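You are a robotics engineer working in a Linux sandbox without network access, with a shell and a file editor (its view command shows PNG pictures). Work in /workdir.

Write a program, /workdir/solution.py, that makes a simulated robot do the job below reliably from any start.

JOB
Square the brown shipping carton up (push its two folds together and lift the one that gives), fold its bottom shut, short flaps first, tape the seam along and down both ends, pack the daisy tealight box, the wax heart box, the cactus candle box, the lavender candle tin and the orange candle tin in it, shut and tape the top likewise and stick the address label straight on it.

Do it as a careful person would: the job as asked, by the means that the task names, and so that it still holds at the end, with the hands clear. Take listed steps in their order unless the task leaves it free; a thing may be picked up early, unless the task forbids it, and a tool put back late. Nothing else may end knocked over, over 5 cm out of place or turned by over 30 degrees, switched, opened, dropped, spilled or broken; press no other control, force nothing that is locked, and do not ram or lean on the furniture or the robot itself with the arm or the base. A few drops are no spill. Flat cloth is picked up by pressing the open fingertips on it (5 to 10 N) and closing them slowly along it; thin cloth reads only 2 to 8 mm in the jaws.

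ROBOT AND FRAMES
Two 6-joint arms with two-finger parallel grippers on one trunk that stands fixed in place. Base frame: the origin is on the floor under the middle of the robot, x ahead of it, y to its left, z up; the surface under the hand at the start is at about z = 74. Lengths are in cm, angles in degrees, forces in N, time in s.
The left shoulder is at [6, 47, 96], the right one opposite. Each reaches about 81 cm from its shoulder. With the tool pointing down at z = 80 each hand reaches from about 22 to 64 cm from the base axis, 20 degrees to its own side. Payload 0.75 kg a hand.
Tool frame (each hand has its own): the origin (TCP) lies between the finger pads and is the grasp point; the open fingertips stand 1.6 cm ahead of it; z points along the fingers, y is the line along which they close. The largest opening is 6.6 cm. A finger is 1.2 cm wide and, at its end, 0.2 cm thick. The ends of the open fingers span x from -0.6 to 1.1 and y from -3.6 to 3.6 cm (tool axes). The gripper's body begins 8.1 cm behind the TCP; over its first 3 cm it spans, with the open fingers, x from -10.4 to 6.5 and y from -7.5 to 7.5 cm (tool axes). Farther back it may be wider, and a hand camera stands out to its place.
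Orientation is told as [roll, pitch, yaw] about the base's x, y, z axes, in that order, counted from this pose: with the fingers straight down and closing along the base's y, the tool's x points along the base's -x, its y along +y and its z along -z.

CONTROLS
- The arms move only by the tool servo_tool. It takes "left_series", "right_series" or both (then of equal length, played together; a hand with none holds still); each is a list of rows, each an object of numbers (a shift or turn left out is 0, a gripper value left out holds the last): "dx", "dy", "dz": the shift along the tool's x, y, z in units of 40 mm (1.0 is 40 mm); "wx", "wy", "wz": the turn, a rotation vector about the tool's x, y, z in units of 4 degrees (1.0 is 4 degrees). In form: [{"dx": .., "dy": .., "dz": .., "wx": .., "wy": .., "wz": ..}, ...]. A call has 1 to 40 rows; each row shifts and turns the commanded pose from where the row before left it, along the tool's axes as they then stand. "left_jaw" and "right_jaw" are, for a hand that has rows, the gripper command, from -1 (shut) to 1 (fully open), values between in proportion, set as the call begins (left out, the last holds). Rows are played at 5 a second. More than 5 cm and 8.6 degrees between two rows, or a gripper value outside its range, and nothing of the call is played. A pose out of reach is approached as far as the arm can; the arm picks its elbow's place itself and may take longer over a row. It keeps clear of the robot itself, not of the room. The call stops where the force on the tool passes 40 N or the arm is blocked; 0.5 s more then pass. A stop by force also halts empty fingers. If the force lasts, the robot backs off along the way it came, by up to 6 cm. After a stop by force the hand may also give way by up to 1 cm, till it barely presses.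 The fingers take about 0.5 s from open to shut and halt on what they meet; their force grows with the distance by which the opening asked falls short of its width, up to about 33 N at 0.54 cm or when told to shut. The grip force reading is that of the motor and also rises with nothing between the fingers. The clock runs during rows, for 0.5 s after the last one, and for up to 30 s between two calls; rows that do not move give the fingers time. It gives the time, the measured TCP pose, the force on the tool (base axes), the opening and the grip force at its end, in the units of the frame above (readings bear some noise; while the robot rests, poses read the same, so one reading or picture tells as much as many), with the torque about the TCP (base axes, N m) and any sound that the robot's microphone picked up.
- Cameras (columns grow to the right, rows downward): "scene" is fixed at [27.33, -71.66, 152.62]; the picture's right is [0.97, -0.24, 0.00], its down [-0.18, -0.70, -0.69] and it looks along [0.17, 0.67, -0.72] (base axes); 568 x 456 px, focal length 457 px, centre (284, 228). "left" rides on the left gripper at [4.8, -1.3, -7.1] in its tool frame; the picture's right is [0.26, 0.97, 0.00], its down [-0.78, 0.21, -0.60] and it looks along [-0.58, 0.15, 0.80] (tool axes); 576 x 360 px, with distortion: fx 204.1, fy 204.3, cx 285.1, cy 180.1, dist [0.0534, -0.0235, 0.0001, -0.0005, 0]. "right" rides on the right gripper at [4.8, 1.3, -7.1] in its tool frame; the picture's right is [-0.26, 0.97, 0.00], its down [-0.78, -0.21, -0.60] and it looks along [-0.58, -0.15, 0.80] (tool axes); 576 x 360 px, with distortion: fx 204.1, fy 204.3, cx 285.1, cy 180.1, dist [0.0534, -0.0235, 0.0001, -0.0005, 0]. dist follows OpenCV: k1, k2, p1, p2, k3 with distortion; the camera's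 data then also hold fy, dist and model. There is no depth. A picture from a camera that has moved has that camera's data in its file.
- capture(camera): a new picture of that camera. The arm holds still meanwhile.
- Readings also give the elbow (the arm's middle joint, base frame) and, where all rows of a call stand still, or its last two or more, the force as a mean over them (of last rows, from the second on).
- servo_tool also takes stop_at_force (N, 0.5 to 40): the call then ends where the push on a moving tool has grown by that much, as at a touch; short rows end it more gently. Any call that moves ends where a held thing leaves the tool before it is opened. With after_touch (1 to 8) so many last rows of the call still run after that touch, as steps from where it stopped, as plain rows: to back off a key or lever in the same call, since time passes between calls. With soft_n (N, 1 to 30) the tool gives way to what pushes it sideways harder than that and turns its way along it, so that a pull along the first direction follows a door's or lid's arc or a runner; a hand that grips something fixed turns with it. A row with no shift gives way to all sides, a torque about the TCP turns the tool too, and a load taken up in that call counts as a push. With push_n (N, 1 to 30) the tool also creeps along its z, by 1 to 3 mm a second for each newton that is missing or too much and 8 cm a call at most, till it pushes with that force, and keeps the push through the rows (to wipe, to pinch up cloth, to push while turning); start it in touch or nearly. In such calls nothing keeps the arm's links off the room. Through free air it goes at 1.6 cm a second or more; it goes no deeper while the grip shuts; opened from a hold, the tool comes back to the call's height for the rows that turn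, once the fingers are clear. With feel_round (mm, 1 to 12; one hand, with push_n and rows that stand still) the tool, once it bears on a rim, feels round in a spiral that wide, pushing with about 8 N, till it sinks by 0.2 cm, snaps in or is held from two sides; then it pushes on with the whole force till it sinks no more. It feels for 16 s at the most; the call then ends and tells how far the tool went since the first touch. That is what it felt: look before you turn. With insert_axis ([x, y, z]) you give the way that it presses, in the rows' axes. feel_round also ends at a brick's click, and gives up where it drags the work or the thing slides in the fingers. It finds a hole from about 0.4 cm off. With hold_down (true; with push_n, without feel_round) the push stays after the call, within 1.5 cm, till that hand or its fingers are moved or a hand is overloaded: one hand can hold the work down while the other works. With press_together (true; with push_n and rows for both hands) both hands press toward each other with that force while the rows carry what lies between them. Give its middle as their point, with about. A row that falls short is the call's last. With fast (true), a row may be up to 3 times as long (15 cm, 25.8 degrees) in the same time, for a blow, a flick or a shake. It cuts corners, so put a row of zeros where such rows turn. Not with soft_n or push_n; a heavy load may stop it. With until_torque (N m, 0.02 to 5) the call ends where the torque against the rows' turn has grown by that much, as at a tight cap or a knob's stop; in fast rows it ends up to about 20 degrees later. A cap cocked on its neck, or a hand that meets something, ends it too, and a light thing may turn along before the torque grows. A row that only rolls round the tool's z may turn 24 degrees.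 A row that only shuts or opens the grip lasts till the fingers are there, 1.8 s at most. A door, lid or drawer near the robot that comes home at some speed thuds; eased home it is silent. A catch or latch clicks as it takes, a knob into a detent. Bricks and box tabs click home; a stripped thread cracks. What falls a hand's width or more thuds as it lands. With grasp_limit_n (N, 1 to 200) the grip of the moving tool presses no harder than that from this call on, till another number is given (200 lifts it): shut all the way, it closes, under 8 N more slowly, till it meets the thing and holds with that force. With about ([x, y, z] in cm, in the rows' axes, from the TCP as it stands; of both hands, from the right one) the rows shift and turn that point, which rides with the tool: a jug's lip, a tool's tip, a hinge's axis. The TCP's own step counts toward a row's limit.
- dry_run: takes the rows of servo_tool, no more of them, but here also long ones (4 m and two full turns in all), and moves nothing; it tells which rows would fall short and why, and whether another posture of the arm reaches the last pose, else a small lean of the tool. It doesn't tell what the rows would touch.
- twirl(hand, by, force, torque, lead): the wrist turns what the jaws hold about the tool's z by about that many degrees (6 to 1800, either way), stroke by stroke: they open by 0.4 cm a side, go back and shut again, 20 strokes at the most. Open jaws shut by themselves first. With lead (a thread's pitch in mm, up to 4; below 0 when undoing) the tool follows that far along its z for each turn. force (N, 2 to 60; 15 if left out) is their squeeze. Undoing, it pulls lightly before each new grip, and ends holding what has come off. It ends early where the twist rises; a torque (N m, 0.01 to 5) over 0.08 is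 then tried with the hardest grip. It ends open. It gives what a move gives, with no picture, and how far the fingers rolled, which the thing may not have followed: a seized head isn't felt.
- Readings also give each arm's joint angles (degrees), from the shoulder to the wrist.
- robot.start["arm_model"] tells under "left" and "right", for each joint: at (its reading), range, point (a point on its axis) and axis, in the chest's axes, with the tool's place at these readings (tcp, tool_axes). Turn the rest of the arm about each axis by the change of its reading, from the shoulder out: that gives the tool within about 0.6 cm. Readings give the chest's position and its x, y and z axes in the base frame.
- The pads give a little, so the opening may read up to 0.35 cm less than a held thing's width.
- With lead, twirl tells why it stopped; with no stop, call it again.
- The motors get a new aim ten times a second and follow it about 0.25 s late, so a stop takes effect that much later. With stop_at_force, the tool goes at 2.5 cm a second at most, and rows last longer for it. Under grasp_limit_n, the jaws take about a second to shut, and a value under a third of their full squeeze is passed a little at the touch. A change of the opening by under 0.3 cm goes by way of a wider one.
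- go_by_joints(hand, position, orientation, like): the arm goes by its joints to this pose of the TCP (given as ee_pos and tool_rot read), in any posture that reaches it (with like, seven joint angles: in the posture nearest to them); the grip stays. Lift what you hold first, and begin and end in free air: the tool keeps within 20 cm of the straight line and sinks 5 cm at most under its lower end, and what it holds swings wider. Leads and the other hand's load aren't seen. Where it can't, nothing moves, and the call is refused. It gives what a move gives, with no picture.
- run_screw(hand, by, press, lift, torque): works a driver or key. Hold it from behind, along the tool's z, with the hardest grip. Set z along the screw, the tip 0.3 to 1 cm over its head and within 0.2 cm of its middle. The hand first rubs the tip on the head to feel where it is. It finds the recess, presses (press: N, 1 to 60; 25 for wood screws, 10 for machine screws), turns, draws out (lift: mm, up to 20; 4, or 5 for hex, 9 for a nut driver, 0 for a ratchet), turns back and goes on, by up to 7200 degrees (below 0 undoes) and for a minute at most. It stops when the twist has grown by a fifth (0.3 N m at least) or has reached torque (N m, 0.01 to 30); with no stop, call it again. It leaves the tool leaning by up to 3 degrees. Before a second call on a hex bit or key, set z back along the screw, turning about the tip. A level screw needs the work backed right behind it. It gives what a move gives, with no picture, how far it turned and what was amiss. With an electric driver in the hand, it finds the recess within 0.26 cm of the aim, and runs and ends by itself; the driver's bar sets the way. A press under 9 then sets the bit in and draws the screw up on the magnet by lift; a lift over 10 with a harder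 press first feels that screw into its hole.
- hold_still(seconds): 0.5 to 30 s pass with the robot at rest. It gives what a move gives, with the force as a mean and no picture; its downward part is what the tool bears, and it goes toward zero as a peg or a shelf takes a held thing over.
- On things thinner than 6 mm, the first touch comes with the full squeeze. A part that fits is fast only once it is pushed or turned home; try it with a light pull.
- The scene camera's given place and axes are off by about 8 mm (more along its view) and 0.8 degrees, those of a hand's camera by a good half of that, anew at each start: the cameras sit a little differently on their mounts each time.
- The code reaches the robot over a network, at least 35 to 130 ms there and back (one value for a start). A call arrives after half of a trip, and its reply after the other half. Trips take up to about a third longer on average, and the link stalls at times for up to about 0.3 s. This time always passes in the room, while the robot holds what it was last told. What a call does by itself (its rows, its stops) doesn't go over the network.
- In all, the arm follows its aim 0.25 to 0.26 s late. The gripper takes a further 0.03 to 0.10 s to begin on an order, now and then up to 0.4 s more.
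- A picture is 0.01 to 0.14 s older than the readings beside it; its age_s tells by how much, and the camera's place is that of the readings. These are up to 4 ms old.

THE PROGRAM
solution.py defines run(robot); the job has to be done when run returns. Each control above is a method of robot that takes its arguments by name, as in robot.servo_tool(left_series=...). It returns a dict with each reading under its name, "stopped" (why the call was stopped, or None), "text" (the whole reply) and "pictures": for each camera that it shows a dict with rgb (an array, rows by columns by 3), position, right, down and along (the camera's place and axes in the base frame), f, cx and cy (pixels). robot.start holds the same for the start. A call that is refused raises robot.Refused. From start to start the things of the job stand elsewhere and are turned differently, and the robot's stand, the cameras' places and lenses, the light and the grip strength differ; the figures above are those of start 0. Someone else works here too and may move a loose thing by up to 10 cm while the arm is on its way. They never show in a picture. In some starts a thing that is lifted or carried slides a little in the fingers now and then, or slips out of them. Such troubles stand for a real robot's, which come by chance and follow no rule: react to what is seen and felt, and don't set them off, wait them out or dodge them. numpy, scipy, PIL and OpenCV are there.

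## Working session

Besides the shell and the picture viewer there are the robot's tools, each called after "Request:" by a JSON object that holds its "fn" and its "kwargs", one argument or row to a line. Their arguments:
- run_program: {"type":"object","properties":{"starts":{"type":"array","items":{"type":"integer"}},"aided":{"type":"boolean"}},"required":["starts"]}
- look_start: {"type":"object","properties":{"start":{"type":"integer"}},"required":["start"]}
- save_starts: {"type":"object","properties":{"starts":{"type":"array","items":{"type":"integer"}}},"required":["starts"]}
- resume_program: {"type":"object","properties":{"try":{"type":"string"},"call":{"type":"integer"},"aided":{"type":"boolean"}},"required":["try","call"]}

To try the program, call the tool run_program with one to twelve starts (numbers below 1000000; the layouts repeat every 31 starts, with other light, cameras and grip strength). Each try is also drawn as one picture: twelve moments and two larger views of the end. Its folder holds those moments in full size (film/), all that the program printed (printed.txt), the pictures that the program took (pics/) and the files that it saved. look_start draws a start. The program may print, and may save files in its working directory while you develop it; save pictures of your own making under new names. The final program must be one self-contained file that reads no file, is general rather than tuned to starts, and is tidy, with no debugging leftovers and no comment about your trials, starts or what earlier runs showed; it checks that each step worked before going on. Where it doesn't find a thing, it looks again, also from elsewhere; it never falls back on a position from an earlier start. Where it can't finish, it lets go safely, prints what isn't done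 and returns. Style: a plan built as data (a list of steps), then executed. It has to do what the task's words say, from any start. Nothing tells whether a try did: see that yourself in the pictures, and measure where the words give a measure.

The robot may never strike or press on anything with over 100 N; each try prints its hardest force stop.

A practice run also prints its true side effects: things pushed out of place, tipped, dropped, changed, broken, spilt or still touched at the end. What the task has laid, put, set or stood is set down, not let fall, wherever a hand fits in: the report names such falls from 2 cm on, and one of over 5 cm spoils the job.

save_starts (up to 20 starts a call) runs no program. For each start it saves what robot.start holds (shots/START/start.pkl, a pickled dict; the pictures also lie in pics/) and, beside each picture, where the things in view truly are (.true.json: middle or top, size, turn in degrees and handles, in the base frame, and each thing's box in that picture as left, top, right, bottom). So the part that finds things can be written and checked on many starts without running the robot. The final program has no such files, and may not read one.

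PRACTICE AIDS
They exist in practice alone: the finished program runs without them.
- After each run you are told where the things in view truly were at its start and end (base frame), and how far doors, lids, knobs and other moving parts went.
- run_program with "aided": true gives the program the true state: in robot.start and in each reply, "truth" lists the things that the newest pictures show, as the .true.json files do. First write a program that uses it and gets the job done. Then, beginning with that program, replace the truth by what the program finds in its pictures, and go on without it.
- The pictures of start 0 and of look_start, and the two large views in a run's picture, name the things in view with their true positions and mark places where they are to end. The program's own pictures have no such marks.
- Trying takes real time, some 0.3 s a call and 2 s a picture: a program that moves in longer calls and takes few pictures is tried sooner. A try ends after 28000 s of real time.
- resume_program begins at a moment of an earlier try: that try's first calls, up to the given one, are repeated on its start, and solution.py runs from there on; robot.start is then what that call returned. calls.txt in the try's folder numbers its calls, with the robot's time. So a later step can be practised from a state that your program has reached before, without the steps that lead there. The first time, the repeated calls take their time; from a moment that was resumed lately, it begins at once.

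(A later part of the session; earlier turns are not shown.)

Request:
{"fn": "run_program", "kwargs": {
  "starts": [31,32,33,40,42,51,52,53],
  "aided": true
}}

```text
start 31: the program ran to its end; ended at 580 s after 284 calls; force stops 0; side effects: parcel back bottom is still touched; parcel front bottom is still touched; picture: runs/081_start31/film.png
truly, at the start (base frame, cm): brown shipping carton middle [44.3, -13.3, 74.2], turned -73.0 degrees; daisy tealight box middle [44.3, 22.4, 75.2], turned -118.0 degrees; brown shipping carton inside top [40.0, -14.6, 82.8], turned -73.0 degrees; wax heart box middle [33.8, 15.2, 75.3], turned 15.0 degrees; cactus candle box middle [48.7, 12.1, 76.0], turned 119.0 degrees; lavender candle tin middle [31.0, 5.6, 75.9], turned 174.0 degrees; orange candle tin middle [59.4, 23.7, 75.9], turned -81.0 degrees; address label middle [58.9, 12.2, 81.5], turned -92.0 degrees; brown shipping carton left bottom flap middle [34.6, -12.6, 74.9], turned to 0.0 degrees (shut 90.0, open 0.0); brown shipping carton front bottom flap middle [35.3, -16.1, 74.2], turned to 0.0 degrees (shut 90.0, open 0.0); brown shipping carton left wall middle [43.2, -9.9, 74.9], turned to 2.0 degrees (shut 90.0, open 0.0); brown shipping carton back bottom flap middle [40.4, -32.3, 75.2], turned to 0.0 degrees (shut 90.0, open 0.0); brown shipping carton back wall middle [49.3, -29.5, 75.2], turned to 178.0 degrees (shut 90.0, open 0.0); label feeder middle [61.5, 12.1, 77.7], turned -92.0 degrees; brown shipping carton left top flap middle [51.8, -7.3, 74.9], turned to 0.0 degrees (shut 90.0, open 0.0); brown shipping carton front top flap middle [53.2, -10.5, 74.2], turned to 0.0 degrees (shut 90.0, open 0.0)
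truly, at the end (base frame, cm): brown shipping carton middle [33.6, -22.5, 87.6], turned -52.0 degrees; daisy tealight box middle [44.3, 22.4, 75.2], turned -118.0 degrees; brown shipping carton inside top [40.4, -17.1, 92.1], turned -52.0 degrees; wax heart box middle [33.8, 15.2, 75.3], turned 15.0 degrees; cactus candle box middle [48.7, 12.1, 76.0], turned 119.0 degrees; lavender candle tin middle [31.0, 5.6, 75.9], turned 174.0 degrees; orange candle tin middle [59.4, 23.7, 75.9], turned -81.0 degrees; address label middle [58.9, 12.2, 81.5], turned -92.0 degrees; brown shipping carton left bottom flap middle [35.7, -11.2, 92.1], turned to 93.4 degrees (shut 90.0, open 0.0); brown shipping carton left wall middle [33.1, -7.8, 87.6], turned to 87.8 degrees (shut 90.0, open 0.0); brown shipping carton front bottom flap middle [37.0, -19.8, 92.7], turned to 90.3 degrees (shut 90.0, open 0.0); brown shipping carton back bottom flap middle [44.3, -14.9, 92.7], turned to 90.3 degrees (shut 90.0, open 0.0); brown shipping carton back wall middle [47.7, -12.3, 87.6], turned to 92.2 degrees (shut 90.0, open 0.0); brown shipping carton left top flap middle [33.1, -7.8, 78.6], turned to 0.0 degrees (shut 90.0, open 0.0); brown shipping carton right bottom flap middle [45.6, -23.5, 92.2], turned to 90.9 degrees (shut 90.0, open 0.0); brown shipping carton back top flap middle [47.8, -12.1, 78.3], turned to -2.5 degrees (shut 90.0, open 0.0)
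truly, parts that move: brown shipping carton left bottom flap turns from 90 (shut) to 0 (open) degrees: 0 at the start, 0 to 155.2 on the way, 93.4 at the end; brown shipping carton front bottom flap turns from 90 (shut) to 0 (open) degrees: 0 at the start, 0 to 90.4 on the way, 90.3 at the end; brown shipping carton left wall turns from 90 (shut) to 0 (open) degrees: 2 at the start, 2 to 135 on the way, 87.8 at the end; brown shipping carton back bottom flap turns from 90 (shut) to 0 (open) degrees: 0 at the start, 0 to 90.4 on the way, 90.3 at the end; brown shipping carton back wall turns from 90 (shut) to 0 (open) degrees: 178 at the start, 45 to 178 on the way, 92.2 at the end; brown shipping carton left top flap turns from 90 (shut) to 0 (open) degrees: 0 at the start, 0 to 0 on the way, 0 at the end; brown shipping carton front top flap turns from 90 (shut) to 0 (open) degrees: 0 at the start, -0.7 to 3.7 on the way, 3.7 at the end; brown shipping carton back top flap turns from 90 (shut) to 0 (open) degrees: 0 at the start, -2.6 to 1.2 on the way, -2.5 at the end

start 32: the program ran to its end; ended at 1239 s after 616 calls; force stops 0; side effects: none; picture: runs/081_start32/film.png
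truly, at the start (base frame, cm): brown shipping carton middle [44.2, -13.5, 74.2], turned -72.0 degrees; daisy tealight box middle [40.8, 21.3, 75.2], turned 110.0 degrees; brown shipping carton inside top [40.0, -14.9, 82.8], turned -72.0 degrees; wax heart box middle [30.5, 24.0, 75.3], turned 120.0 degrees; cactus candle box middle [30.5, 8.7, 76.0], turned -74.0 degrees; lavender candle tin middle [41.4, 10.2, 75.9], turned -99.0 degrees; orange candle tin middle [53.1, 23.5, 75.9], turned 91.0 degrees; address label middle [54.3, 11.8, 81.5], turned -83.0 degrees; brown shipping carton left bottom flap middle [34.6, -13.0, 74.9], turned to 0.0 degrees (shut 90.0, open 0.0); brown shipping carton front bottom flap middle [35.3, -16.4, 74.2], turned to 0.0 degrees (shut 90.0, open 0.0); brown shipping carton left wall middle [43.1, -10.2, 74.9], turned to 2.0 degrees (shut 90.0, open 0.0); brown shipping carton back bottom flap middle [40.6, -32.6, 75.2], turned to 0.0 degrees (shut 90.0, open 0.0); brown shipping carton back wall middle [49.5, -29.7, 75.2], turned to 178.0 degrees (shut 90.0, open 0.0); brown shipping carton left top flap middle [51.7, -7.4, 74.9], turned to 0.0 degrees (shut 90.0, open 0.0); brown shipping carton front top flap middle [53.2, -10.6, 74.2], turned to 0.0 degrees (shut 90.0, open 0.0); brown shipping carton right bottom flap middle [42.0, -35.8, 74.5], turned to -0.0 degrees (shut 90.0, open 0.0)
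truly, at the end (base frame, cm): brown shipping carton middle [47.8, -12.1, 79.2], turned -51.0 degrees; address label middle [37.2, -19.5, 84.5], turned -141.0 degrees; brown shipping carton back top flap middle [37.7, -20.3, 84.3], turned to 90.2 degrees (shut 90.0, open 0.0); brown shipping carton left top flap middle [36.2, -11.4, 83.9], turned to 90.0 degrees (shut 90.0, open 0.0); brown shipping carton back wall middle [34.3, -23.0, 79.2], turned to 90.2 degrees (shut 90.0, open 0.0); brown shipping carton right top flap middle [46.0, -23.7, 83.9], turned to 90.0 degrees (shut 90.0, open 0.0); brown shipping carton front top flap middle [44.5, -14.8, 84.3], turned to 90.2 degrees (shut 90.0, open 0.0); brown shipping carton left wall middle [33.4, -8.1, 79.2], turned to 89.8 degrees (shut 90.0, open 0.0); brown shipping carton right wall middle [48.7, -27.0, 79.2], turned to 89.8 degrees (shut 90.0, open 0.0)
truly, parts that move: brown shipping carton left bottom flap turns from 90 (shut) to 0 (open) degrees: 0 at the start, 0 to 150.3 on the way, 89.8 at the end; brown shipping carton front bottom flap turns from 90 (shut) to 0 (open) degrees: 0 at the start, 0 to 90.3 on the way, 90 at the end; brown shipping carton left wall turns from 90 (shut) to 0 (open) degrees: 2 at the start, 2 to 135 on the way, 89.8 at the end; brown shipping carton back bottom flap turns from 90 (shut) to 0 (open) degrees: 0 at the start, 0 to 90.3 on the way, 90 at the end; brown shipping carton back wall turns from 90 (shut) to 0 (open) degrees: 178 at the start, 45 to 178 on the way, 90.2 at the end; brown shipping carton left top flap turns from 90 (shut) to 0 (open) degrees: 0 at the start, 0 to 141.3 on the way, 90 at the end; brown shipping carton front top flap turns from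 90 (shut) to 0 (open) degrees: 0 at the start, -82.4 to 90.3 on the way, 90.2 at the end; brown shipping carton right bottom flap turns from 90 (shut) to 0 (open) degrees: -0 at the start, -0 to 148.8 on the way, 89.8 at the end

start 33: the program ran to its end; ended at 1395 s after 701 calls; force stops 0; side effects: none; picture: runs/081_start33/film.png
truly, at the start (base frame, cm): brown shipping carton middle [37.9, -17.0, 74.2], turned -66.0 degrees; daisy tealight box middle [39.5, 12.3, 75.2], turned -99.0 degrees; brown shipping carton inside top [33.9, -18.8, 82.8], turned -66.0 degrees; wax heart box middle [29.9, 15.2, 75.3], turned -34.0 degrees; cactus candle box middle [29.3, 6.4, 76.0], turned -87.0 degrees; lavender candle tin middle [47.9, 6.3, 75.9], turned -117.0 degrees; orange candle tin middle [47.6, 17.8, 75.9], turned -172.0 degrees; address label middle [59.6, 8.3, 81.5], turned -102.0 degrees; brown shipping carton left wall middle [36.5, -13.8, 74.9], turned to 2.0 degrees (shut 90.0, open 0.0); brown shipping carton left bottom flap middle [28.3, -17.5, 74.9], turned to 0.0 degrees (shut 90.0, open 0.0); brown shipping carton front bottom flap middle [29.4, -20.9, 74.2], turned to 0.0 degrees (shut 90.0, open 0.0); brown shipping carton left top flap middle [44.7, -10.1, 74.9], turned to 0.0 degrees (shut 90.0, open 0.0); brown shipping carton front top flap middle [46.5, -13.1, 74.2], turned to 0.0 degrees (shut 90.0, open 0.0); brown shipping carton back wall middle [44.9, -32.5, 75.2], turned to 178.0 degrees (shut 90.0, open 0.0); brown shipping carton back bottom flap middle [36.4, -36.3, 75.2], turned to 0.0 degrees (shut 90.0, open 0.0); brown shipping carton back top flap middle [53.5, -28.6, 75.2], turned to 0.0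 degrees (shut 90.0, open 0.0)
truly, at the end (base frame, cm): brown shipping carton middle [47.5, -11.1, 79.2], turned -52.0 degrees; address label middle [37.2, -18.5, 84.5], turned -142.0 degrees; red tape gun middle [46.9, -56.6, 76.9], turned -1.0 degrees; brown shipping carton right top flap middle [45.6, -22.8, 83.9], turned to 90.0 degrees (shut 90.0, open 0.0); brown shipping carton back top flap middle [37.4, -19.4, 84.3], turned to 90.3 degrees (shut 90.0, open 0.0); brown shipping carton right wall middle [48.3, -26.1, 79.2], turned to 89.6 degrees (shut 90.0, open 0.0); brown shipping carton back wall middle [34.0, -22.0, 79.2], turned to 90.4 degrees (shut 90.0, open 0.0); brown shipping carton front top flap middle [44.2, -13.8, 84.3], turned to 90.2 degrees (shut 90.0, open 0.0)
truly, parts that move: brown shipping carton left wall turns from 90 (shut) to 0 (open) degrees: 2 at the start, 2 to 135 on the way, 89.6 at the end; brown shipping carton left bottom flap turns from 90 (shut) to 0 (open) degrees: 0 at the start, 0 to 150.5 on the way, 89.8 at the end; brown shipping carton front bottom flap turns from 90 (shut) to 0 (open) degrees: 0 at the start, -1.5 to 90.3 on the way, 90 at the end; brown shipping carton left top flap turns from 90 (shut) to 0 (open) degrees: 0 at the start, 0 to 141.6 on the way, 90 at the end; brown shipping carton front top flap turns from 90 (shut) to 0 (open) degrees: 0 at the start, -86.3 to 90.3 on the way, 90.2 at the end; brown shipping carton back wall turns from 90 (shut) to 0 (open) degrees: 178 at the start, 45 to 178 on the way, 90.4 at the end; brown shipping carton back bottom flap turns from 90 (shut) to 0 (open) degrees: 0 at the start, -1.5 to 90.4 on the way, 90 at the end; brown shipping carton back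 top flap turns from 90 (shut) to 0 (open) degrees: 0 at the start, -89 to 90.3 on the way, 90.3 at the end

start 40: the program ran to its end; ended at 1454 s after 721 calls; force stops 2, the hardest at 40 N; side effects: none; picture: runs/081_start40/film.png
truly, at the start (base frame, cm): daisy tealight box middle [39.7, 15.6, 75.2], turned 93.0 degrees; brown shipping carton inside top [37.5, -24.8, 82.8], turned -74.0 degrees; wax heart box middle [30.1, 13.8, 75.3], turned -80.0 degrees; cactus candle box middle [31.2, 2.4, 76.0], turned -76.0 degrees; lavender candle tin middle [45.0, 0.9, 75.9], turned -30.0 degrees; orange candle tin middle [56.1, 13.6, 75.9], turned -94.0 degrees; address label middle [56.6, 1.5, 81.5], turned -91.0 degrees; brown shipping carton left bottom flap middle [32.2, -22.8, 74.9], turned to 0.0 degrees (shut 90.0, open 0.0); brown shipping carton front bottom flap middle [32.8, -26.2, 74.2], turned to 0.0 degrees (shut 90.0, open 0.0); brown shipping carton left wall middle [40.8, -20.2, 74.9], turned to 2.0 degrees (shut 90.0, open 0.0); brown shipping carton left top flap middle [49.4, -17.7, 74.9], turned to 0.0 degrees (shut 90.0, open 0.0); brown shipping carton front top flap middle [50.8, -20.9, 74.2], turned to 0.0 degrees (shut 90.0, open 0.0); brown shipping carton back bottom flap middle [37.6, -42.5, 75.2], turned to 0.0 degrees (shut 90.0, open 0.0); brown shipping carton back wall middle [46.6, -39.9, 75.2], turned to 178.0 degrees (shut 90.0, open 0.0); brown shipping carton right bottom flap middle [39.0, -45.8, 74.5], turned to -0.0 degrees (shut 90.0, open 0.0)
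truly, at the end (base frame, cm): brown shipping carton middle [46.9, -11.7, 79.2], turned -51.0 degrees; address label middle [36.4, -19.2, 84.5], turned -141.0 degrees; brown shipping carton back top flap middle [36.8, -20.0, 84.3], turned to 90.2 degrees (shut 90.0, open 0.0); brown shipping carton right top flap middle [45.1, -23.3, 83.9], turned to 90.0 degrees (shut 90.0, open 0.0); brown shipping carton back wall middle [33.5, -22.7, 79.2], turned to 90.3 degrees (shut 90.0, open 0.0); brown shipping carton left top flap middle [35.3, -11.1, 83.9], turned to 90.0 degrees (shut 90.0, open 0.0); brown shipping carton front top flap middle [43.6, -14.4, 84.3], turned to 90.2 degrees (shut 90.0, open 0.0); brown shipping carton right wall middle [47.9, -26.7, 79.2], turned to 89.7 degrees (shut 90.0, open 0.0); brown shipping carton left wall middle [32.5, -7.7, 79.2], turned to 89.7 degrees (shut 90.0, open 0.0)
truly, parts that move: brown shipping carton left bottom flap turns from 90 (shut) to 0 (open) degrees: 0 at the start, 0 to 155.9 on the way, 89.7 at the end; brown shipping carton front bottom flap turns from 90 (shut) to 0 (open) degrees: 0 at the start, 0 to 90.4 on the way, 90 at the end; brown shipping carton left wall turns from 90 (shut) to 0 (open) degrees: 2 at the start, 2 to 135 on the way, 89.7 at the end; brown shipping carton left top flap turns from 90 (shut) to 0 (open) degrees: 0 at the start, 0 to 141.4 on the way, 90 at the end; brown shipping carton front top flap turns from 90 (shut) to 0 (open) degrees: 0 at the start, -82.6 to 90.3 on the way, 90.2 at the end; brown shipping carton back bottom flap turns from 90 (shut) to 0 (open) degrees: 0 at the start, 0 to 90.3 on the way, 90 at the end; brown shipping carton back wall turns from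 90 (shut) to 0 (open) degrees: 178 at the start, 45 to 178 on the way, 90.3 at the end; brown shipping carton right bottom flap turns from 90 (shut) to 0 (open) degrees: -0 at the start, -0.1 to 149.7 on the way, 89.8 at the end

start 42: the program ran to its end; ended at 1253 s after 634 calls; force stops 0; side effects: none; picture: runs/081_start42/film.png
truly, at the start (base frame, cm): brown shipping carton middle [41.7, -11.5, 74.2], turned -84.0 degrees; daisy tealight box middle [42.2, 21.9, 75.2], turned -75.0 degrees; brown shipping carton inside top [37.3, -12.0, 82.8], turned -84.0 degrees; wax heart box middle [33.7, 25.1, 75.3], turned -82.0 degrees; cactus candle box middle [31.8, 11.5, 76.0], turned -38.0 degrees; lavender candle tin middle [46.2, 9.4, 75.9], turned -85.0 degrees; orange candle tin middle [59.5, 24.9, 75.9], turned 122.0 degrees; address label middle [57.1, 12.1, 81.5], turned -80.0 degrees; brown shipping carton left bottom flap middle [32.4, -8.9, 74.9], turned to 0.0 degrees (shut 90.0, open 0.0); brown shipping carton front bottom flap middle [32.4, -12.4, 74.2], turned to 0.0 degrees (shut 90.0, open 0.0); brown shipping carton left wall middle [41.4, -8.0, 74.9], turned to 2.0 degrees (shut 90.0, open 0.0); brown shipping carton back bottom flap middle [34.0, -29.3, 75.2], turned to 0.0 degrees (shut 90.0, open 0.0); brown shipping carton left top flap middle [50.3, -7.2, 74.9], turned to 0.0 degrees (shut 90.0, open 0.0); brown shipping carton front top flap middle [51.1, -10.6, 74.2], turned to 0.0 degrees (shut 90.0, open 0.0); brown shipping carton back wall middle [43.4, -28.4, 75.2], turned to 178.0 degrees (shut 90.0, open 0.0); label feeder middle [59.7, 12.6, 77.7], turned -80.0 degrees
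truly, at the end (base frame, cm): brown shipping carton middle [46.2, -11.9, 79.2], turned -52.0 degrees; address label middle [35.7, -19.1, 84.5], turned -141.0 degrees; brown shipping carton right top flap middle [44.2, -23.5, 83.9], turned to 90.0 degrees (shut 90.0, open 0.0); red tape gun middle [48.4, -53.9, 76.9], turned 19.0 degrees; brown shipping carton back top flap middle [36.0, -20.1, 84.3], turned to 90.3 degrees (shut 90.0, open 0.0); brown shipping carton right wall middle [46.9, -26.9, 79.2], turned to 89.5 degrees (shut 90.0, open 0.0); brown shipping carton back wall middle [32.6, -22.7, 79.2], turned to 90.5 degrees (shut 90.0, open 0.0); brown shipping carton front top flap middle [42.8, -14.5, 84.3], turned to 90.2 degrees (shut 90.0, open 0.0); brown shipping carton left top flap middle [34.5, -11.1, 83.9], turned to 90.0 degrees (shut 90.0, open 0.0)
truly, parts that move: brown shipping carton left bottom flap turns from 90 (shut) to 0 (open) degrees: 0 at the start, 0 to 151.8 on the way, 89.8 at the end; brown shipping carton front bottom flap turns from 90 (shut) to 0 (open) degrees: 0 at the start, -1.4 to 90.4 on the way, 90 at the end; brown shipping carton left wall turns from 90 (shut) to 0 (open) degrees: 2 at the start, 2 to 135 on the way, 89.5 at the end; brown shipping carton back bottom flap turns from 90 (shut) to 0 (open) degrees: 0 at the start, -1.4 to 90.4 on the way, 90 at the end; brown shipping carton left top flap turns from 90 (shut) to 0 (open) degrees: 0 at the start, 0 to 141.4 on the way, 90 at the end; brown shipping carton front top flap turns from 90 (shut) to 0 (open) degrees: 0 at the start, -87 to 90.3 on the way, 90.2 at the end; brown shipping carton back wall turns from 90 (shut) to 0 (open) degrees: 178 at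 the start, 45 to 178 on the way, 90.5 at the end; brown shipping carton back top flap turns from 90 (shut) to 0 (open) degrees: 0 at the start, -91 to 90.3 on the way, 90.3 at the end

start 51: the program ran to its end; ended at 1615 s after 822 calls; force stops 0; side effects: none; picture: runs/081_start51/film.png
truly, at the start (base frame, cm): brown shipping carton middle [37.3, -20.1, 74.2], turned -65.0 degrees; daisy tealight box middle [39.7, 14.1, 75.2], turned -81.0 degrees; brown shipping carton inside top [33.2, -22.0, 82.8], turned -65.0 degrees; wax heart box middle [29.7, 13.4, 75.3], turned 89.0 degrees; cactus candle box middle [31.8, 1.3, 76.0], turned 94.0 degrees; lavender candle tin middle [45.3, 2.0, 75.9], turned 132.0 degrees; orange candle tin middle [48.6, 14.5, 75.9], turned -14.0 degrees; address label middle [60.1, 4.8, 81.5], turned -126.0 degrees; brown shipping carton left wall middle [35.8, -16.9, 74.9], turned to 2.0 degrees (shut 90.0, open 0.0); brown shipping carton left top flap middle [43.9, -13.2, 74.9], turned to 0.0 degrees (shut 90.0, open 0.0); brown shipping carton left bottom flap middle [27.6, -20.7, 74.9], turned to 0.0 degrees (shut 90.0, open 0.0); brown shipping carton front top flap middle [45.8, -16.2, 74.2], turned to 0.0 degrees (shut 90.0, open 0.0); brown shipping carton front bottom flap middle [28.7, -24.1, 74.2], turned to 0.0 degrees (shut 90.0, open 0.0); brown shipping carton back wall middle [44.4, -35.5, 75.2], turned to 178.0 degrees (shut 90.0, open 0.0); brown shipping carton back top flap middle [52.9, -31.6, 75.2], turned to 0.0 degrees (shut 90.0, open 0.0); brown shipping carton back bottom flap middle [35.9, -39.5, 75.2], turned to 0.0 degrees (shut 90.0, open 0.0)
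truly, at the end (base frame, cm): address label middle [60.1, 4.8, 81.5], turned -126.0 degrees; label feeder middle [62.2, 3.3, 77.7], turned -126.0 degrees; brown shipping carton back top flap middle [36.3, -20.2, 84.3], turned to 90.0 degrees (shut 90.0, open 0.0); brown shipping carton left top flap middle [34.8, -11.3, 83.9], turned to 90.0 degrees (shut 90.0, open 0.0); brown shipping carton front top flap middle [43.0, -14.6, 84.3], turned to 90.3 degrees (shut 90.0, open 0.0); brown shipping carton left wall middle [32.0, -7.9, 79.2], turned to 89.4 degrees (shut 90.0, open 0.0); brown shipping carton right top flap middle [44.6, -23.6, 83.9], turned to 90.0 degrees (shut 90.0, open 0.0); brown shipping carton back wall middle [32.9, -22.9, 79.2], turned to 90.6 degrees (shut 90.0, open 0.0); brown shipping carton right wall middle [47.3, -26.9, 79.2], turned to 89.4 degrees (shut 90.0, open 0.0); care cards box middle [82.8, 9.0, 77.0], turned -92.0 degrees
truly, parts that move: brown shipping carton left wall turns from 90 (shut) to 0 (open) degrees: 2 at the start, 2 to 135 on the way, 89.4 at the end; brown shipping carton left top flap turns from 90 (shut) to 0 (open) degrees: 0 at the start, 0 to 141.4 on the way, 90 at the end; brown shipping carton left bottom flap turns from 90 (shut) to 0 (open) degrees: 0 at the start, 0 to 150.3 on the way, 89.7 at the end; brown shipping carton front top flap turns from 90 (shut) to 0 (open) degrees: 0 at the start, -82.8 to 90.3 on the way, 90.3 at the end; brown shipping carton front bottom flap turns from 90 (shut) to 0 (open) degrees: 0 at the start, -0.9 to 90.3 on the way, 90 at the end; brown shipping carton back wall turns from 90 (shut) to 0 (open) degrees: 178 at the start, 45 to 178 on the way, 90.6 at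 the end; brown shipping carton back top flap turns from 90 (shut) to 0 (open) degrees: 0 at the start, -88.3 to 90.3 on the way, 90 at the end; brown shipping carton back bottom flap turns from 90 (shut) to 0 (open) degrees: 0 at the start, -0.7 to 90.3 on the way, 90 at the end

start 52: the program ran to its end; ended at 778 s after 379 calls; force stops 0; side effects: parcel back bottom is still touched; parcel front bottom is still touched; picture: runs/081_start52/film.png
truly, at the start (base frame, cm): brown shipping carton middle [51.1, -18.5, 74.2], turned -96.0 degrees; daisy tealight box middle [40.4, 10.0, 75.2], turned 85.0 degrees; brown shipping carton inside top [46.7, -18.0, 82.8], turned -96.0 degrees; wax heart box middle [30.9, 9.6, 75.3], turned -54.0 degrees; cactus candle box middle [32.2, -2.2, 76.0], turned -49.0 degrees; lavender candle tin middle [47.1, -1.5, 75.9], turned -106.0 degrees; orange candle tin middle [51.3, 14.8, 75.9], turned 28.0 degrees; address label middle [55.8, 3.0, 81.5], turned -90.0 degrees; brown shipping carton back bottom flap middle [40.1, -34.4, 75.2], turned to 0.0 degrees (shut 90.0, open 0.0); brown shipping carton back wall middle [49.4, -35.4, 75.2], turned to 178.0 degrees (shut 90.0, open 0.0); brown shipping carton front bottom flap middle [41.8, -17.5, 74.2], turned to 0.0 degrees (shut 90.0, open 0.0); brown shipping carton left bottom flap middle [42.6, -14.1, 74.9], turned to 0.0 degrees (shut 90.0, open 0.0); brown shipping carton right bottom flap middle [40.1, -38.0, 74.5], turned to -0.0 degrees (shut 90.0, open 0.0); brown shipping carton left wall middle [51.5, -15.0, 74.9], turned to 2.0 degrees (shut 90.0, open 0.0); brown shipping carton back top flap middle [58.7, -36.4, 75.2], turned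 to 0.0 degrees (shut 90.0, open 0.0); brown shipping carton front top flap middle [60.5, -19.5, 74.2], turned to 0.0 degrees (shut 90.0, open 0.0)
truly, at the end (base frame, cm): brown shipping carton middle [31.8, -22.5, 87.6], turned -54.0 degrees; daisy tealight box middle [40.4, 10.0, 75.2], turned 85.0 degrees; brown shipping carton inside top [38.8, -17.4, 92.1], turned -54.0 degrees; wax heart box middle [30.9, 9.6, 75.3], turned -54.0 degrees; cactus candle box middle [47.3, 7.5, 76.0], turned 178.0 degrees; lavender candle tin middle [60.9, 15.7, 75.9], turned -164.0 degrees; orange candle tin middle [51.3, 14.8, 75.9], turned 28.0 degrees; address label middle [55.8, 3.0, 81.5], turned -90.0 degrees; brown shipping carton left bottom flap middle [34.2, -11.0, 92.0], turned to 94.4 degrees (shut 90.0, open 0.0); brown shipping carton left wall middle [31.7, -7.5, 87.6], turned to 90.2 degrees (shut 90.0, open 0.0); brown shipping carton front bottom flap middle [35.3, -20.0, 92.7], turned to 90.5 degrees (shut 90.0, open 0.0); brown shipping carton back bottom flap middle [42.3, -14.8, 92.7], turned to 90.5 degrees (shut 90.0, open 0.0); brown shipping carton back wall middle [45.8, -12.3, 87.6], turned to 89.8 degrees (shut 90.0, open 0.0); brown shipping carton right bottom flap middle [43.4, -23.8, 92.0], turned to 94.1 degrees (shut 90.0, open 0.0); brown shipping carton left top flap middle [31.7, -7.5, 78.6], turned to 0.0 degrees (shut 90.0, open 0.0); brown shipping carton back top flap middle [45.9, -12.3, 78.3], turned to -0.6 degrees (shut 90.0, open 0.0)
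truly, parts that move: brown shipping carton back bottom flap turns from 90 (shut) to 0 (open) degrees: 0 at the start, 0 to 90.5 on the way, 90.5 at the end; brown shipping carton back wall turns from 90 (shut) to 0 (open) degrees: 178 at the start, 45 to 178 on the way, 89.8 at the end; brown shipping carton front bottom flap turns from 90 (shut) to 0 (open) degrees: 0 at the start, 0 to 90.5 on the way, 90.5 at the end; brown shipping carton left bottom flap turns from 90 (shut) to 0 (open) degrees: 0 at the start, 0 to 156.2 on the way, 94.4 at the end; brown shipping carton right bottom flap turns from 90 (shut) to 0 (open) degrees: -0 at the start, -0 to 153 on the way, 94.1 at the end; brown shipping carton left wall turns from 90 (shut) to 0 (open) degrees: 2 at the start, 2 to 135 on the way, 90.2 at the end; brown shipping carton back top flap turns from 90 (shut) to 0 (open) degrees: 0 at the start, -2.9 to 3.7 on the way, -0.6 at the end; brown shipping carton front top flap turns from 90 (shut) to 0 (open) degrees: 0 at the start, -0.3 to 6.8 on the way, 0.6 at the end

start 53: the program ran to its end; ended at 1407 s after 681 calls; force stops 0; side effects: none; picture: runs/081_start53/film.png
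truly, at the start (base frame, cm): brown shipping carton middle [42.4, -0.6, 74.2], turned -91.0 degrees; daisy tealight box middle [42.6, 29.7, 75.2], turned -119.0 degrees; brown shipping carton inside top [37.9, -0.5, 82.8], turned -91.0 degrees; wax heart box middle [32.7, 27.5, 75.3], turned 169.0 degrees; cactus candle box middle [35.4, 17.6, 76.0], turned 12.0 degrees; lavender candle tin middle [44.1, 18.1, 75.9], turned 27.0 degrees; orange candle tin middle [60.9, 29.1, 75.9], turned 97.0 degrees; address label middle [57.5, 16.8, 81.5], turned -94.0 degrees; brown shipping carton left bottom flap middle [33.5, 3.1, 74.9], turned to 0.0 degrees (shut 90.0, open 0.0); brown shipping carton front bottom flap middle [33.0, -0.4, 74.2], turned to 0.0 degrees (shut 90.0, open 0.0); brown shipping carton left wall middle [42.5, 2.9, 74.9], turned to 2.0 degrees (shut 90.0, open 0.0); brown shipping carton back bottom flap middle [32.7, -17.4, 75.2], turned to 0.0 degrees (shut 90.0, open 0.0); brown shipping carton back wall middle [42.1, -17.6, 75.2], turned to 178.0 degrees (shut 90.0, open 0.0); brown shipping carton right bottom flap middle [33.0, -20.9, 74.5], turned to -0.0 degrees (shut 90.0, open 0.0); brown shipping carton left top flap middle [51.5, 2.8, 74.9], turned to 0.0 degrees (shut 90.0, open 0.0); brown shipping carton front top flap middle [51.8, -0.8, 74.2], turned to 0.0 degrees (shut 90.0, open 0.0)
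truly, at the end (base frame, cm): brown shipping carton middle [47.4, -11.8, 79.2], turned -51.0 degrees; address label middle [37.1, -19.0, 84.5], turned -142.0 degrees; brown shipping carton back top flap middle [37.3, -20.0, 84.3], turned to 90.2 degrees (shut 90.0, open 0.0); brown shipping carton left top flap middle [35.7, -11.1, 83.9], turned to 90.0 degrees (shut 90.0, open 0.0); brown shipping carton back wall middle [33.9, -22.7, 79.2], turned to 90.3 degrees (shut 90.0, open 0.0); brown shipping carton right top flap middle [45.6, -23.4, 83.9], turned to 90.0 degrees (shut 90.0, open 0.0); brown shipping carton front top flap middle [44.0, -14.5, 84.3], turned to 90.2 degrees (shut 90.0, open 0.0); brown shipping carton left wall middle [33.0, -7.8, 79.2], turned to 89.7 degrees (shut 90.0, open 0.0); brown shipping carton right wall middle [48.3, -26.8, 79.2], turned to 89.7 degrees (shut 90.0, open 0.0)
truly, parts that move: brown shipping carton left bottom flap turns from 90 (shut) to 0 (open) degrees: 0 at the start, 0 to 151 on the way, 89.8 at the end; brown shipping carton front bottom flap turns from 90 (shut) to 0 (open) degrees: 0 at the start, 0 to 90.4 on the way, 90 at the end; brown shipping carton left wall turns from 90 (shut) to 0 (open) degrees: 2 at the start, 2 to 135 on the way, 89.7 at the end; brown shipping carton back bottom flap turns from 90 (shut) to 0 (open) degrees: 0 at the start, 0 to 90.4 on the way, 90 at the end; brown shipping carton back wall turns from 90 (shut) to 0 (open) degrees: 178 at the start, 45 to 178 on the way, 90.3 at the end; brown shipping carton right bottom flap turns from 90 (shut) to 0 (open) degrees: -0 at the start, -0 to 155.7 on the way, 89.7 at the end; brown shipping carton left top flap turns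 from 90 (shut) to 0 (open) degrees: 0 at the start, 0 to 141.5 on the way, 90 at the end; brown shipping carton front top flap turns from 90 (shut) to 0 (open) degrees: 0 at the start, -86.5 to 90.3 on the way, 90.2 at the end
```

```bash
cd /workdir; dev/tr 081 | cut -c1-230
```

```text
#### runs/081_start31
  [115 t=267.1 step 8:] #130 !!TROUBLE the tape gun sits askew in the hand tape_seam/bring_gun_up d=[0.2 -0 0] dyaw=0 tilt 90 lW 89 B:94,92,90,90 T:0,?,?,?
  [172 t=373.1 step 8:] #186 !!TROUBLE the tape gun sits askew in the hand tape_seam/bring_gun_up d=[0.2 -0.1 0] dyaw=0 tilt 90 lW 88 B:94,92,90,90 T:0,?,?,?
  [228 t=478.2 step 8:] #242 !!TROUBLE the tape gun sits askew in the hand tape_seam/bring_gun_up d=[0.4 -0.1 0] dyaw=0 tilt 90 lW 88 B:93,91,90,90 T:0,?,?,?
FAILED tape the bottom
wall 598 cpu 39
#### runs/081_start32
  [518 t=1033.8 step 21:]  TEXT 555 ['heard: snap, rip']
FINISHED
wall 1129 cpu 71
#### runs/081_start33
  [378 t=753.0 step 16:] #386 !!TROUBLE the lavender candle tin has been moved pack/hand_over/shift_good/pick_up/confirm d=[0.2 -0.5 -0] dyaw=0 tilt 90 lW 88 B:90,?,90,90 T:0,0,-48,?
  [543 t=1050.7 step 21:]  TEXT 564 ['heard: snap, rip, rip, rip']
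  [543 t=1050.7 step 21:] #567 !!TROUBLE the tape has parted tape_seam/roll d=[0.1 -0.4 -0] dyaw=-1 tilt 90 lW 90 B:?,?,?,? T:90,90,90,90
  [608 t=1188.4 step 21:]  TEXT 641 ['heard: snap, rip']
FINISHED
wall 1341 cpu 81
#### runs/081_start40
  [63 t=145.0 step 4:] #77 !!TROUBLE a move ended early: stopped in row 5 (left hand) square_up/<genexpr>/buckle/together/stroke/play d=[0.5 0.5 1.7] dyaw=-1 tilt 8 lW 2 rW 2 B:0,0,?,? T:0,?,0,?
  [102 t=221.6 step 4:] #116 !!TROUBLE a move ended early: stopped in row 5 (left hand) square_up/<genexpr>/buckle/together/stroke/play d=[0.3 0.4 1.7] dyaw=-1 tilt 8 lW 2 rW 2 B:0,0,0,? T:0,?,?,0
FINISHED
wall 1283 cpu 83
#### runs/081_start42
FINISHED
wall 1132 cpu 69
#### runs/081_start51
  [588 t=1161.2 step 21:]  TEXT 609 ['heard: snap, rip, rip']
  [588 t=1161.2 step 21:] #612 !!TROUBLE the tape has parted tape_seam/roll d=[0.2 0.5 -0] dyaw=0 tilt 90 lW 89 rW 89 B:?,?,?,? T:90,90,90,90
  [650 t=1295.4 step 21:] #676 !!TROUBLE the tape does not take on the end wall tape_seam d=[0.2 0.6 -0] dyaw=0 tilt 90 lW 89 rW 89 B:?,?,?,? T:90,90,90,90
  [767 t=1536.5 step 24:] #772 !!TROUBLE the left arm does not reach [53.4 10.3 83] (joints [39 37 99 -170 11 82]) take_label/travel/joints_for d=[0 0.7 -0] dyaw=-1 tilt 90 lW 89 rW 89 B:?,?,?,? T:?,90,90,90
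  [767 t=1536.5 step 24:] #790 !!TROUBLE the left arm does not reach [53.4 10.2 83] (joints [39 37 99 -171 11 82]) take_label/travel/joints_for rW 89 B:?,?,?,? T:?,90,90,90
  [767 t=1536.5 step 24:] #808 !!TROUBLE the left arm does not reach [53.4 10.2 83] (joints [39 37 99 -169 11 81]) take_label/travel/joints_for d=[0.3 0.7 -0] dyaw=0 tilt 90 lW 89 rW 89 B:?,?,?,? T:?,90,90,90
FAILED take the address label
wall 1495 cpu 94
#### runs/081_start52
  [171 t=374.4 step 8:] #179 !!TROUBLE a move ended early: stopped in row 11 (right hand): the held thing left the tool; the commanded pose is now the measured one tape_seam/take_gun/move/stroke/play d=[0.7 0.8 0] dyaw=0 tilt 90 l
  [217 t=453.3 step 8:] #242 !!TROUBLE the tape does not take on the end wall tape_seam d=[0.4 0.7 0] dyaw=-3 tilt 90 lW 90 B:94,93,54,54 T:0,?,?,?
  [300 t=618.1 step 8:] #334 !!TROUBLE the blade does not cut the tape tape_seam/finish/cut d=[0.9 0.8 0] dyaw=-3 tilt 90 lW 90 B:94,?,90,90 T:0,?,?,0
FAILED tape the bottom
wall 759 cpu 50
#### runs/081_start53
  [44 t=114.8 step 2:] #51 !!TROUBLE the lavender candle tin has been moved make_room/shift_good/pick_up/confirm d=[-0.1 -0.2 0] dyaw=0 tilt 0 lW 2 B:0,?,0,? T:0,?,0,0
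  [237 t=521.3 step 12:] #243 !!TROUBLE the carton has been moved open_wide/approach/confirm_carton d=[-0 0.4 0.1] dyaw=5 tilt 90 lW 88 rW 88 B:90,?,90,90 T:1,0,1,-0
FINISHED
wall 1287 cpu 87
```

```bash
cd /workdir; f(){ sed -E 's/ +/ /g' | cut -c1-${1:-165}; }; echo 31; grep -E 'gun tilt|hang|in hand|find tape' runs/081_start31/log.txt | head -9 | f; echo 33; grep -B6 -A1 'TEXT 564' runs/081_start33/log.txt | f;  grep -B3 -A1 'TEXT 641' runs/081_start33/log.txt | f; echo 32; grep -B3 -A1 'TEXT 555' runs/081_start32/log.txt | f; echo 51;  grep -B6 -A1 'TEXT 609' runs/081_start51/log.txt | f; grep -B7 '#676' runs/081_start51/log.txt | f; echo 52; awk '/mark 171/{f=1} f' runs/081_start52/log.txt | grep -E 'gun tilt|hang|in hand|find tape|tape |TROUB' | head -44 | f
```

```text
31
 find tape g [ 44.8 -54.3] 9 [0.06 0.05 0.38] 0.99 1.0
 gun tilt [35. 5.] 0.8
 find tape g [ 44.7 -54.5] 9 [0.11 0.07 0.46] 0.98 0.83
#123 hang [-0.5 -0.1 -0.4] [ 0. -2. -0.] 28.2
#124 hang [-0.6 -0.2 -0.4] [ 0. -2. -0.] 14.8
#125 hang [-0.5 -0.1 -0.4] [ 0. -3. -0.] 28.9
 in hand [-0.23 -0.02 -0.31 -0.06 -3.46 -0.09] [0.15 0.09 0.2 0.98 1.28 0.94] 0.11
 find tape g [ 45.2 -55. ] 15 [0.08 0.05 0.51] 0.97 1.0
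 gun tilt [35. 0.] 0.8
33
#555 hang [-0.7 0.2 -0.6] [ 0. -3. -0.] 13.6
#556 hang [-0.7 0.2 -0.6] [ 1. -3. -0.] 32.6
 carton 0 [ 40.4 -16.8] 129 0 [90. 90. 90. 90.] 0.07 0.85
 in hand [-0.17 -0.01 -0.17 -0.01 -3.02 -0.07] [0.15 0.08 0.16 0.94 0.77 0.91] 0.44
#562 tape ready est [-15.2 -0.6 -0.1] -57 true [-14.8 -0.7 -0.2] -58 rips 0 d=[ 0.1 -0.4 -0. ] dyaw=-1
#563 tape [-12.4 0.1 -90. -58. 4. 0. 0. ] est [-13.7 -0.7 0.8] -58 true [-13.5 -0.6 -0.1] -56 rips 1 
 TEXT 564 ['heard: snap, rip, rip, rip']
#564 tape [-11.6 5.2 0. -22. 7. 2. 0. ] est [-11. -1.3 6.6] -23 true [-10.4 -0.1 6.5] -24 rips 3 SNAP 
#637 tape [ 10.6 5.2 0. -15. 9. 0.7 0. ] est [ 9.8 -1. 6.4] -14 true [10.6 -0.2 6.5] -16 rips 1 
#639 tape [12.6 1.7 90. 66. 0. 0. 0. ] est [13.6 -2.2 2.1] 66 true [13.6 -1.1 1.7] 64 rips 0 
#640 tape [12.4 1.7 90. 66. 5. 0. 0. ] est [12.7 -1.8 2.2] 67 true [13.6 -0.9 0.5] 61 rips 1 
 TEXT 641 ['heard: snap, rip']
#641 tape [12.4 0.9 90. 65. 6.5 0.7 0. ] est [12.4 -1.9 1.7] 67 true [13.6 -0.8 -0.2] 60 rips 1 SNAP 
32
#551 tape [ 10.6 5.2 0. -15. 9. 0.7 0. ] est [ 9.8 -0.7 6.3] -13 true [9.8 0.3 6.5] -16 rips 1 
#553 tape [12.6 1.7 90. 66. 0. 0. 0. ] est [13.5 -2. 2.2] 66 true [12.8 -0.5 1.8] 66 rips 0 
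#554 tape [12.4 1.7 90. 66. 5. 0. 0. ] est [12.3 -1.7 2.3] 68 true [12.9 -0.4 0.2] 61 rips 1 
 TEXT 555 ['heard: snap, rip']
#555 tape [12.4 0.9 90. 65. 6.5 0.7 0. ] est [12.3 -1.7 1.7] 67 true [13. -0.3 -0.5] 60 rips 1 SNAP 
51
#600 hang [ 0.2 -0.6 0.1] [-0. -2. 0.] 13.6
#601 hang [ 0.2 -0.5 0.1] [ 0. -2. -0.] 32.9
 carton 0 [ 40.2 -17.2] 129 0 [90. 90. 90. 90.] 0.1 0.87
 in hand [-0.35 -0.01 0.01 0.19 1.89 -0.34] [0.14 0.09 0.27 0.91 1.85 0.86] 0.47
#607 tape ready est [-15.2 -0.5 0. ] -58 true [-15.1 1.7 -0.1] -58 rips 0 d=[ 0.2 0.5 -0. ] dyaw=0
#608 tape [-12.4 0.1 -90. -58. 4. 0. 0. ] est [-13.2 -0.6 0.5] -58 true [-13.4 1.7 0.1] -57 rips 1 
 TEXT 609 ['heard: snap, rip, rip']
#609 tape [-11.6 5.2 0. -22. 7. 2. 0. ] est [-11. -1.4 6.7] -23 true [-10.9 0.9 6.4] -24 rips 2 SNAP 
 carton 0 [ 40.2 -17.2] 129 0 [90. 90. 90. 90.] 0.09 0.92
 in hand [-0.48 0. 0.07 0.16 1.2 -0.31] [0.22 0.08 0.3 0.93 2.45 0.9 ] 0.55
#669 tape ready est [-15.2 -0.5 0. ] -58 true [-15.1 2.1 -0.2] -58 rips 0 
#670 tape [-12.4 0.1 -90. -58. 4. 0. 0. ] est [-13.3 -0.6 0.8] -58 true [-13.3 2.1 0.3] -57 rips 0 
#671 tape [-12.4 0.1 -90. -58. 4. 0. 1.3] est [-13.3 -0.6 0.9] -58 true [-13.3 2.1 0.1] -57 rips 0 
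#672 tape [-12.4 0.1 -90. -58. 4. 0. 2.6] est [-13.3 -0.6 1. ] -58 true [-13.4 2.1 0.1] -56 rips 0 
#673 tape [-12.4 0.1 -90. -58. 4. 0. 4. ] est [-13.1 -0.7 1.2] -59 true [-13.3 2.2 0.2] -56 rips 0 
#676 !!TROUBLE the tape does not take on the end wall tape_seam d=[ 0.2 0.6 -0. ] dyaw=0 tilt 90 lW 89 rW 89 B:?,?,?,? T:90,90,90,90
52
== mark 171 t=374.4 cpu=23 next 8: tape the bottom
 gun tilt [35. 0.] 0.8
 find tape g [ 36.4 -63.8] 10 [0.11 0.08 0.51] 0.97 1.0
#179 !!TROUBLE a move ended early: stopped in row 11 (right hand): the held thing left the tool; the commanded pose is now the measured one tape_seam/take_gun/move/s
 find tape g [ 35.5 -64.7] 9 [0.08 0.07 0.49] 0.95 1.0
== mark 217 t=453.3 cpu=30 next 8: tape the bottom
 gun tilt [35. 0.] 0.8
 find tape g [ 35.4 -64.8] 8 [0.12 0.09 0.54] 0.96 1.0
#227 hang [-0.2 -0.3 -0.1] [ 1. -2. -1.] 21.2
#228 hang [-0.3 -0.3 -0. ] [ 1. -2. -0.] 12.7
#229 hang [-0.2 -0.2 -0.1] [ 0. -2. -0.] 20.7
 in hand [-0.14 -0.02 -0.34 0.03 -2.71 -0.2 ] [0.17 0.09 0.19 0.97 0.99 0.96] 0.33
#235 tape ready est [-15. -0.4 -0.3] -57 true [-14.2 0.1 -0.8] -57 rips 0 d=[0.4 0.2 0. ] dyaw=0
#236 tape [-12.4 0.1 -90. -58. 4. 0. 0. ] est [-13.7 -0.7 0.8] -58 true [-13.4 0. -0.6] -54 rips 0 
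#237 tape [-12.4 0.1 -90. -58. 4. 0. 1.3] est [-13.4 -0.8 1. ] -58 true [-13.4 -0. -1.3] -52 rips 0 
#238 tape [-12.4 0.1 -90. -58. 4. 0. 2.6] est [-13.2 -0.5 1.1] -59 true [-13.4 0.3 -1.7] -51 rips 0 
#239 tape [-12.4 0.1 -90. -58. 4. 0. 4. ] est [-12.9 -0.5 1.3] -59 true [-13.4 1. -1.9] -50 rips 0 
#242 !!TROUBLE the tape does not take on the end wall tape_seam d=[0.4 0.7 0. ] dyaw=-3 tilt 90 lW 90 B:94,93,54,54 T:0,?,?,?
 find tape g [ 37.3 -63.6] 9 [0.08 0.1 0.65] 0.92 1.0
== mark 300 t=618.1 cpu=41 next 8: tape the bottom
 gun tilt [35. 0.] 0.8
 find tape g [ 37.2 -63.8] 9 [0.11 0.09 0.54] 0.96 1.0
#309 hang [-0.1 -0.2 -0.2] [ 0. -1. -0.] 20.7
#310 hang [-0.1 -0.2 -0.2] [ 0. -2. -0.] 12.1
#311 hang [-0.1 -0.2 -0.2] [ 0. -1. -0.] 21.2
 in hand [-0.11 -0.04 -0.42 -0.06 -2.27 -0.27] [0.13 0.08 0.16 0.94 0.84 0.91] 0.61
#319 tape ready est [-15.2 -0.8 0.5] -57 true [-14.8 -0.8 0.5] -58 rips 0 d=[0.1 0.4 0. ] dyaw=-1
#320 tape [-12.4 0.1 -90. -58. 4. 0. 0. ] est [-13.4 -0.5 0.8] -58 true [-13.3 0.1 -0.3] -55 rips 1 
#321 tape [-11.6 5.2 0. -22. 7. 2. 0. ] est [-12.3 -1. 6.5] -21 true [-12.4 0.2 5.9] -19 rips 2 
#322 tape [ -8.6 5.2 0. -15. 9. 0.7 0. ] est [-11.2 -1. 6.7] -11 true [-12.5 0.5 5.9] -6 rips 0 
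#323 tape [ -5.3 5.2 0. -15. 9. 0.7 1.5] est [-9.1 -1.2 7. ] -8 true [-12.4 0.9 5.9] 3 rips 0 
#324 tape [ -8.6 5.2 0. -40. 5.2 1. ] est [-9.7 -0.9 4.9] -37 true [-13.1 1.6 1.8] -23 rips 1 
#325 tape [ -8.6 5.2 0. -48. 5.2 1. ] est [-10.1 -0.9 4.6] -44 true [-13.1 1.8 1.2] -30 rips 0 
#326 tape [ -8.6 5.2 0. -52. 5.2 1. ] est [-10.3 -1.1 4.4] -47 true [-13.1 2. 0.7] -34 rips 0 
#327 tape [ -8.6 5.2 0. -56. 5.2 1. ] est [-10.3 -1.2 4.4] -51 true [-13.3 2.2 0.3] -36 rips 0 
#328 tape [ -8.6 5.2 0. -60. 5.2 1. ] est [-10.2 -1. 4.2] -55 true [-13. 2.9 -0.1] -40 rips 0 d=[0.9 0.7 0. ] dyaw=-3
#329 tape [ -8.6 5.2 0. -40. 7.8 1. ] est [-9.7 -0.8 4.4] -36 true [-12.8 2.2 1.5] -24 rips 0 
#330 tape [ -8.6 5.2 0. -48. 7.8 1. ] est [-10.1 -1. 4. ] -43 true [-12.8 2.5 0.8] -31 rips 0 
#331 tape [ -8.6 5.2 0. -52. 7.8 1. ] est [-10.3 -0.9 3.5] -46 true [-13. 2.5 0. ] -34 rips 0 
#332 tape [ -8.6 5.2 0. -56. 7.8 1. ] est [-10.4 -1.1 3.3] -50 true [-13. 2.6 -0.3] -37 rips 0 
#333 tape [ -8.6 5.2 0. -60. 7.8 1. ] est [-10.4 -1. 3.2] -53 true [-13. 3.2 -0.7] -40 rips 0 
#334 !!TROUBLE the blade does not cut the tape tape_seam/finish/cut d=[0.9 0.8 0. ] dyaw=-3 tilt 90 lW 90 B:94,?,90,90 T:0,?,?,0
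 find tape g [ 36.8 -63.6] 11 [0.08 0.1 0.65] 0.96 1.0
== mark 379 t=777.5 cpu=50 next 8: tape the bottom
```

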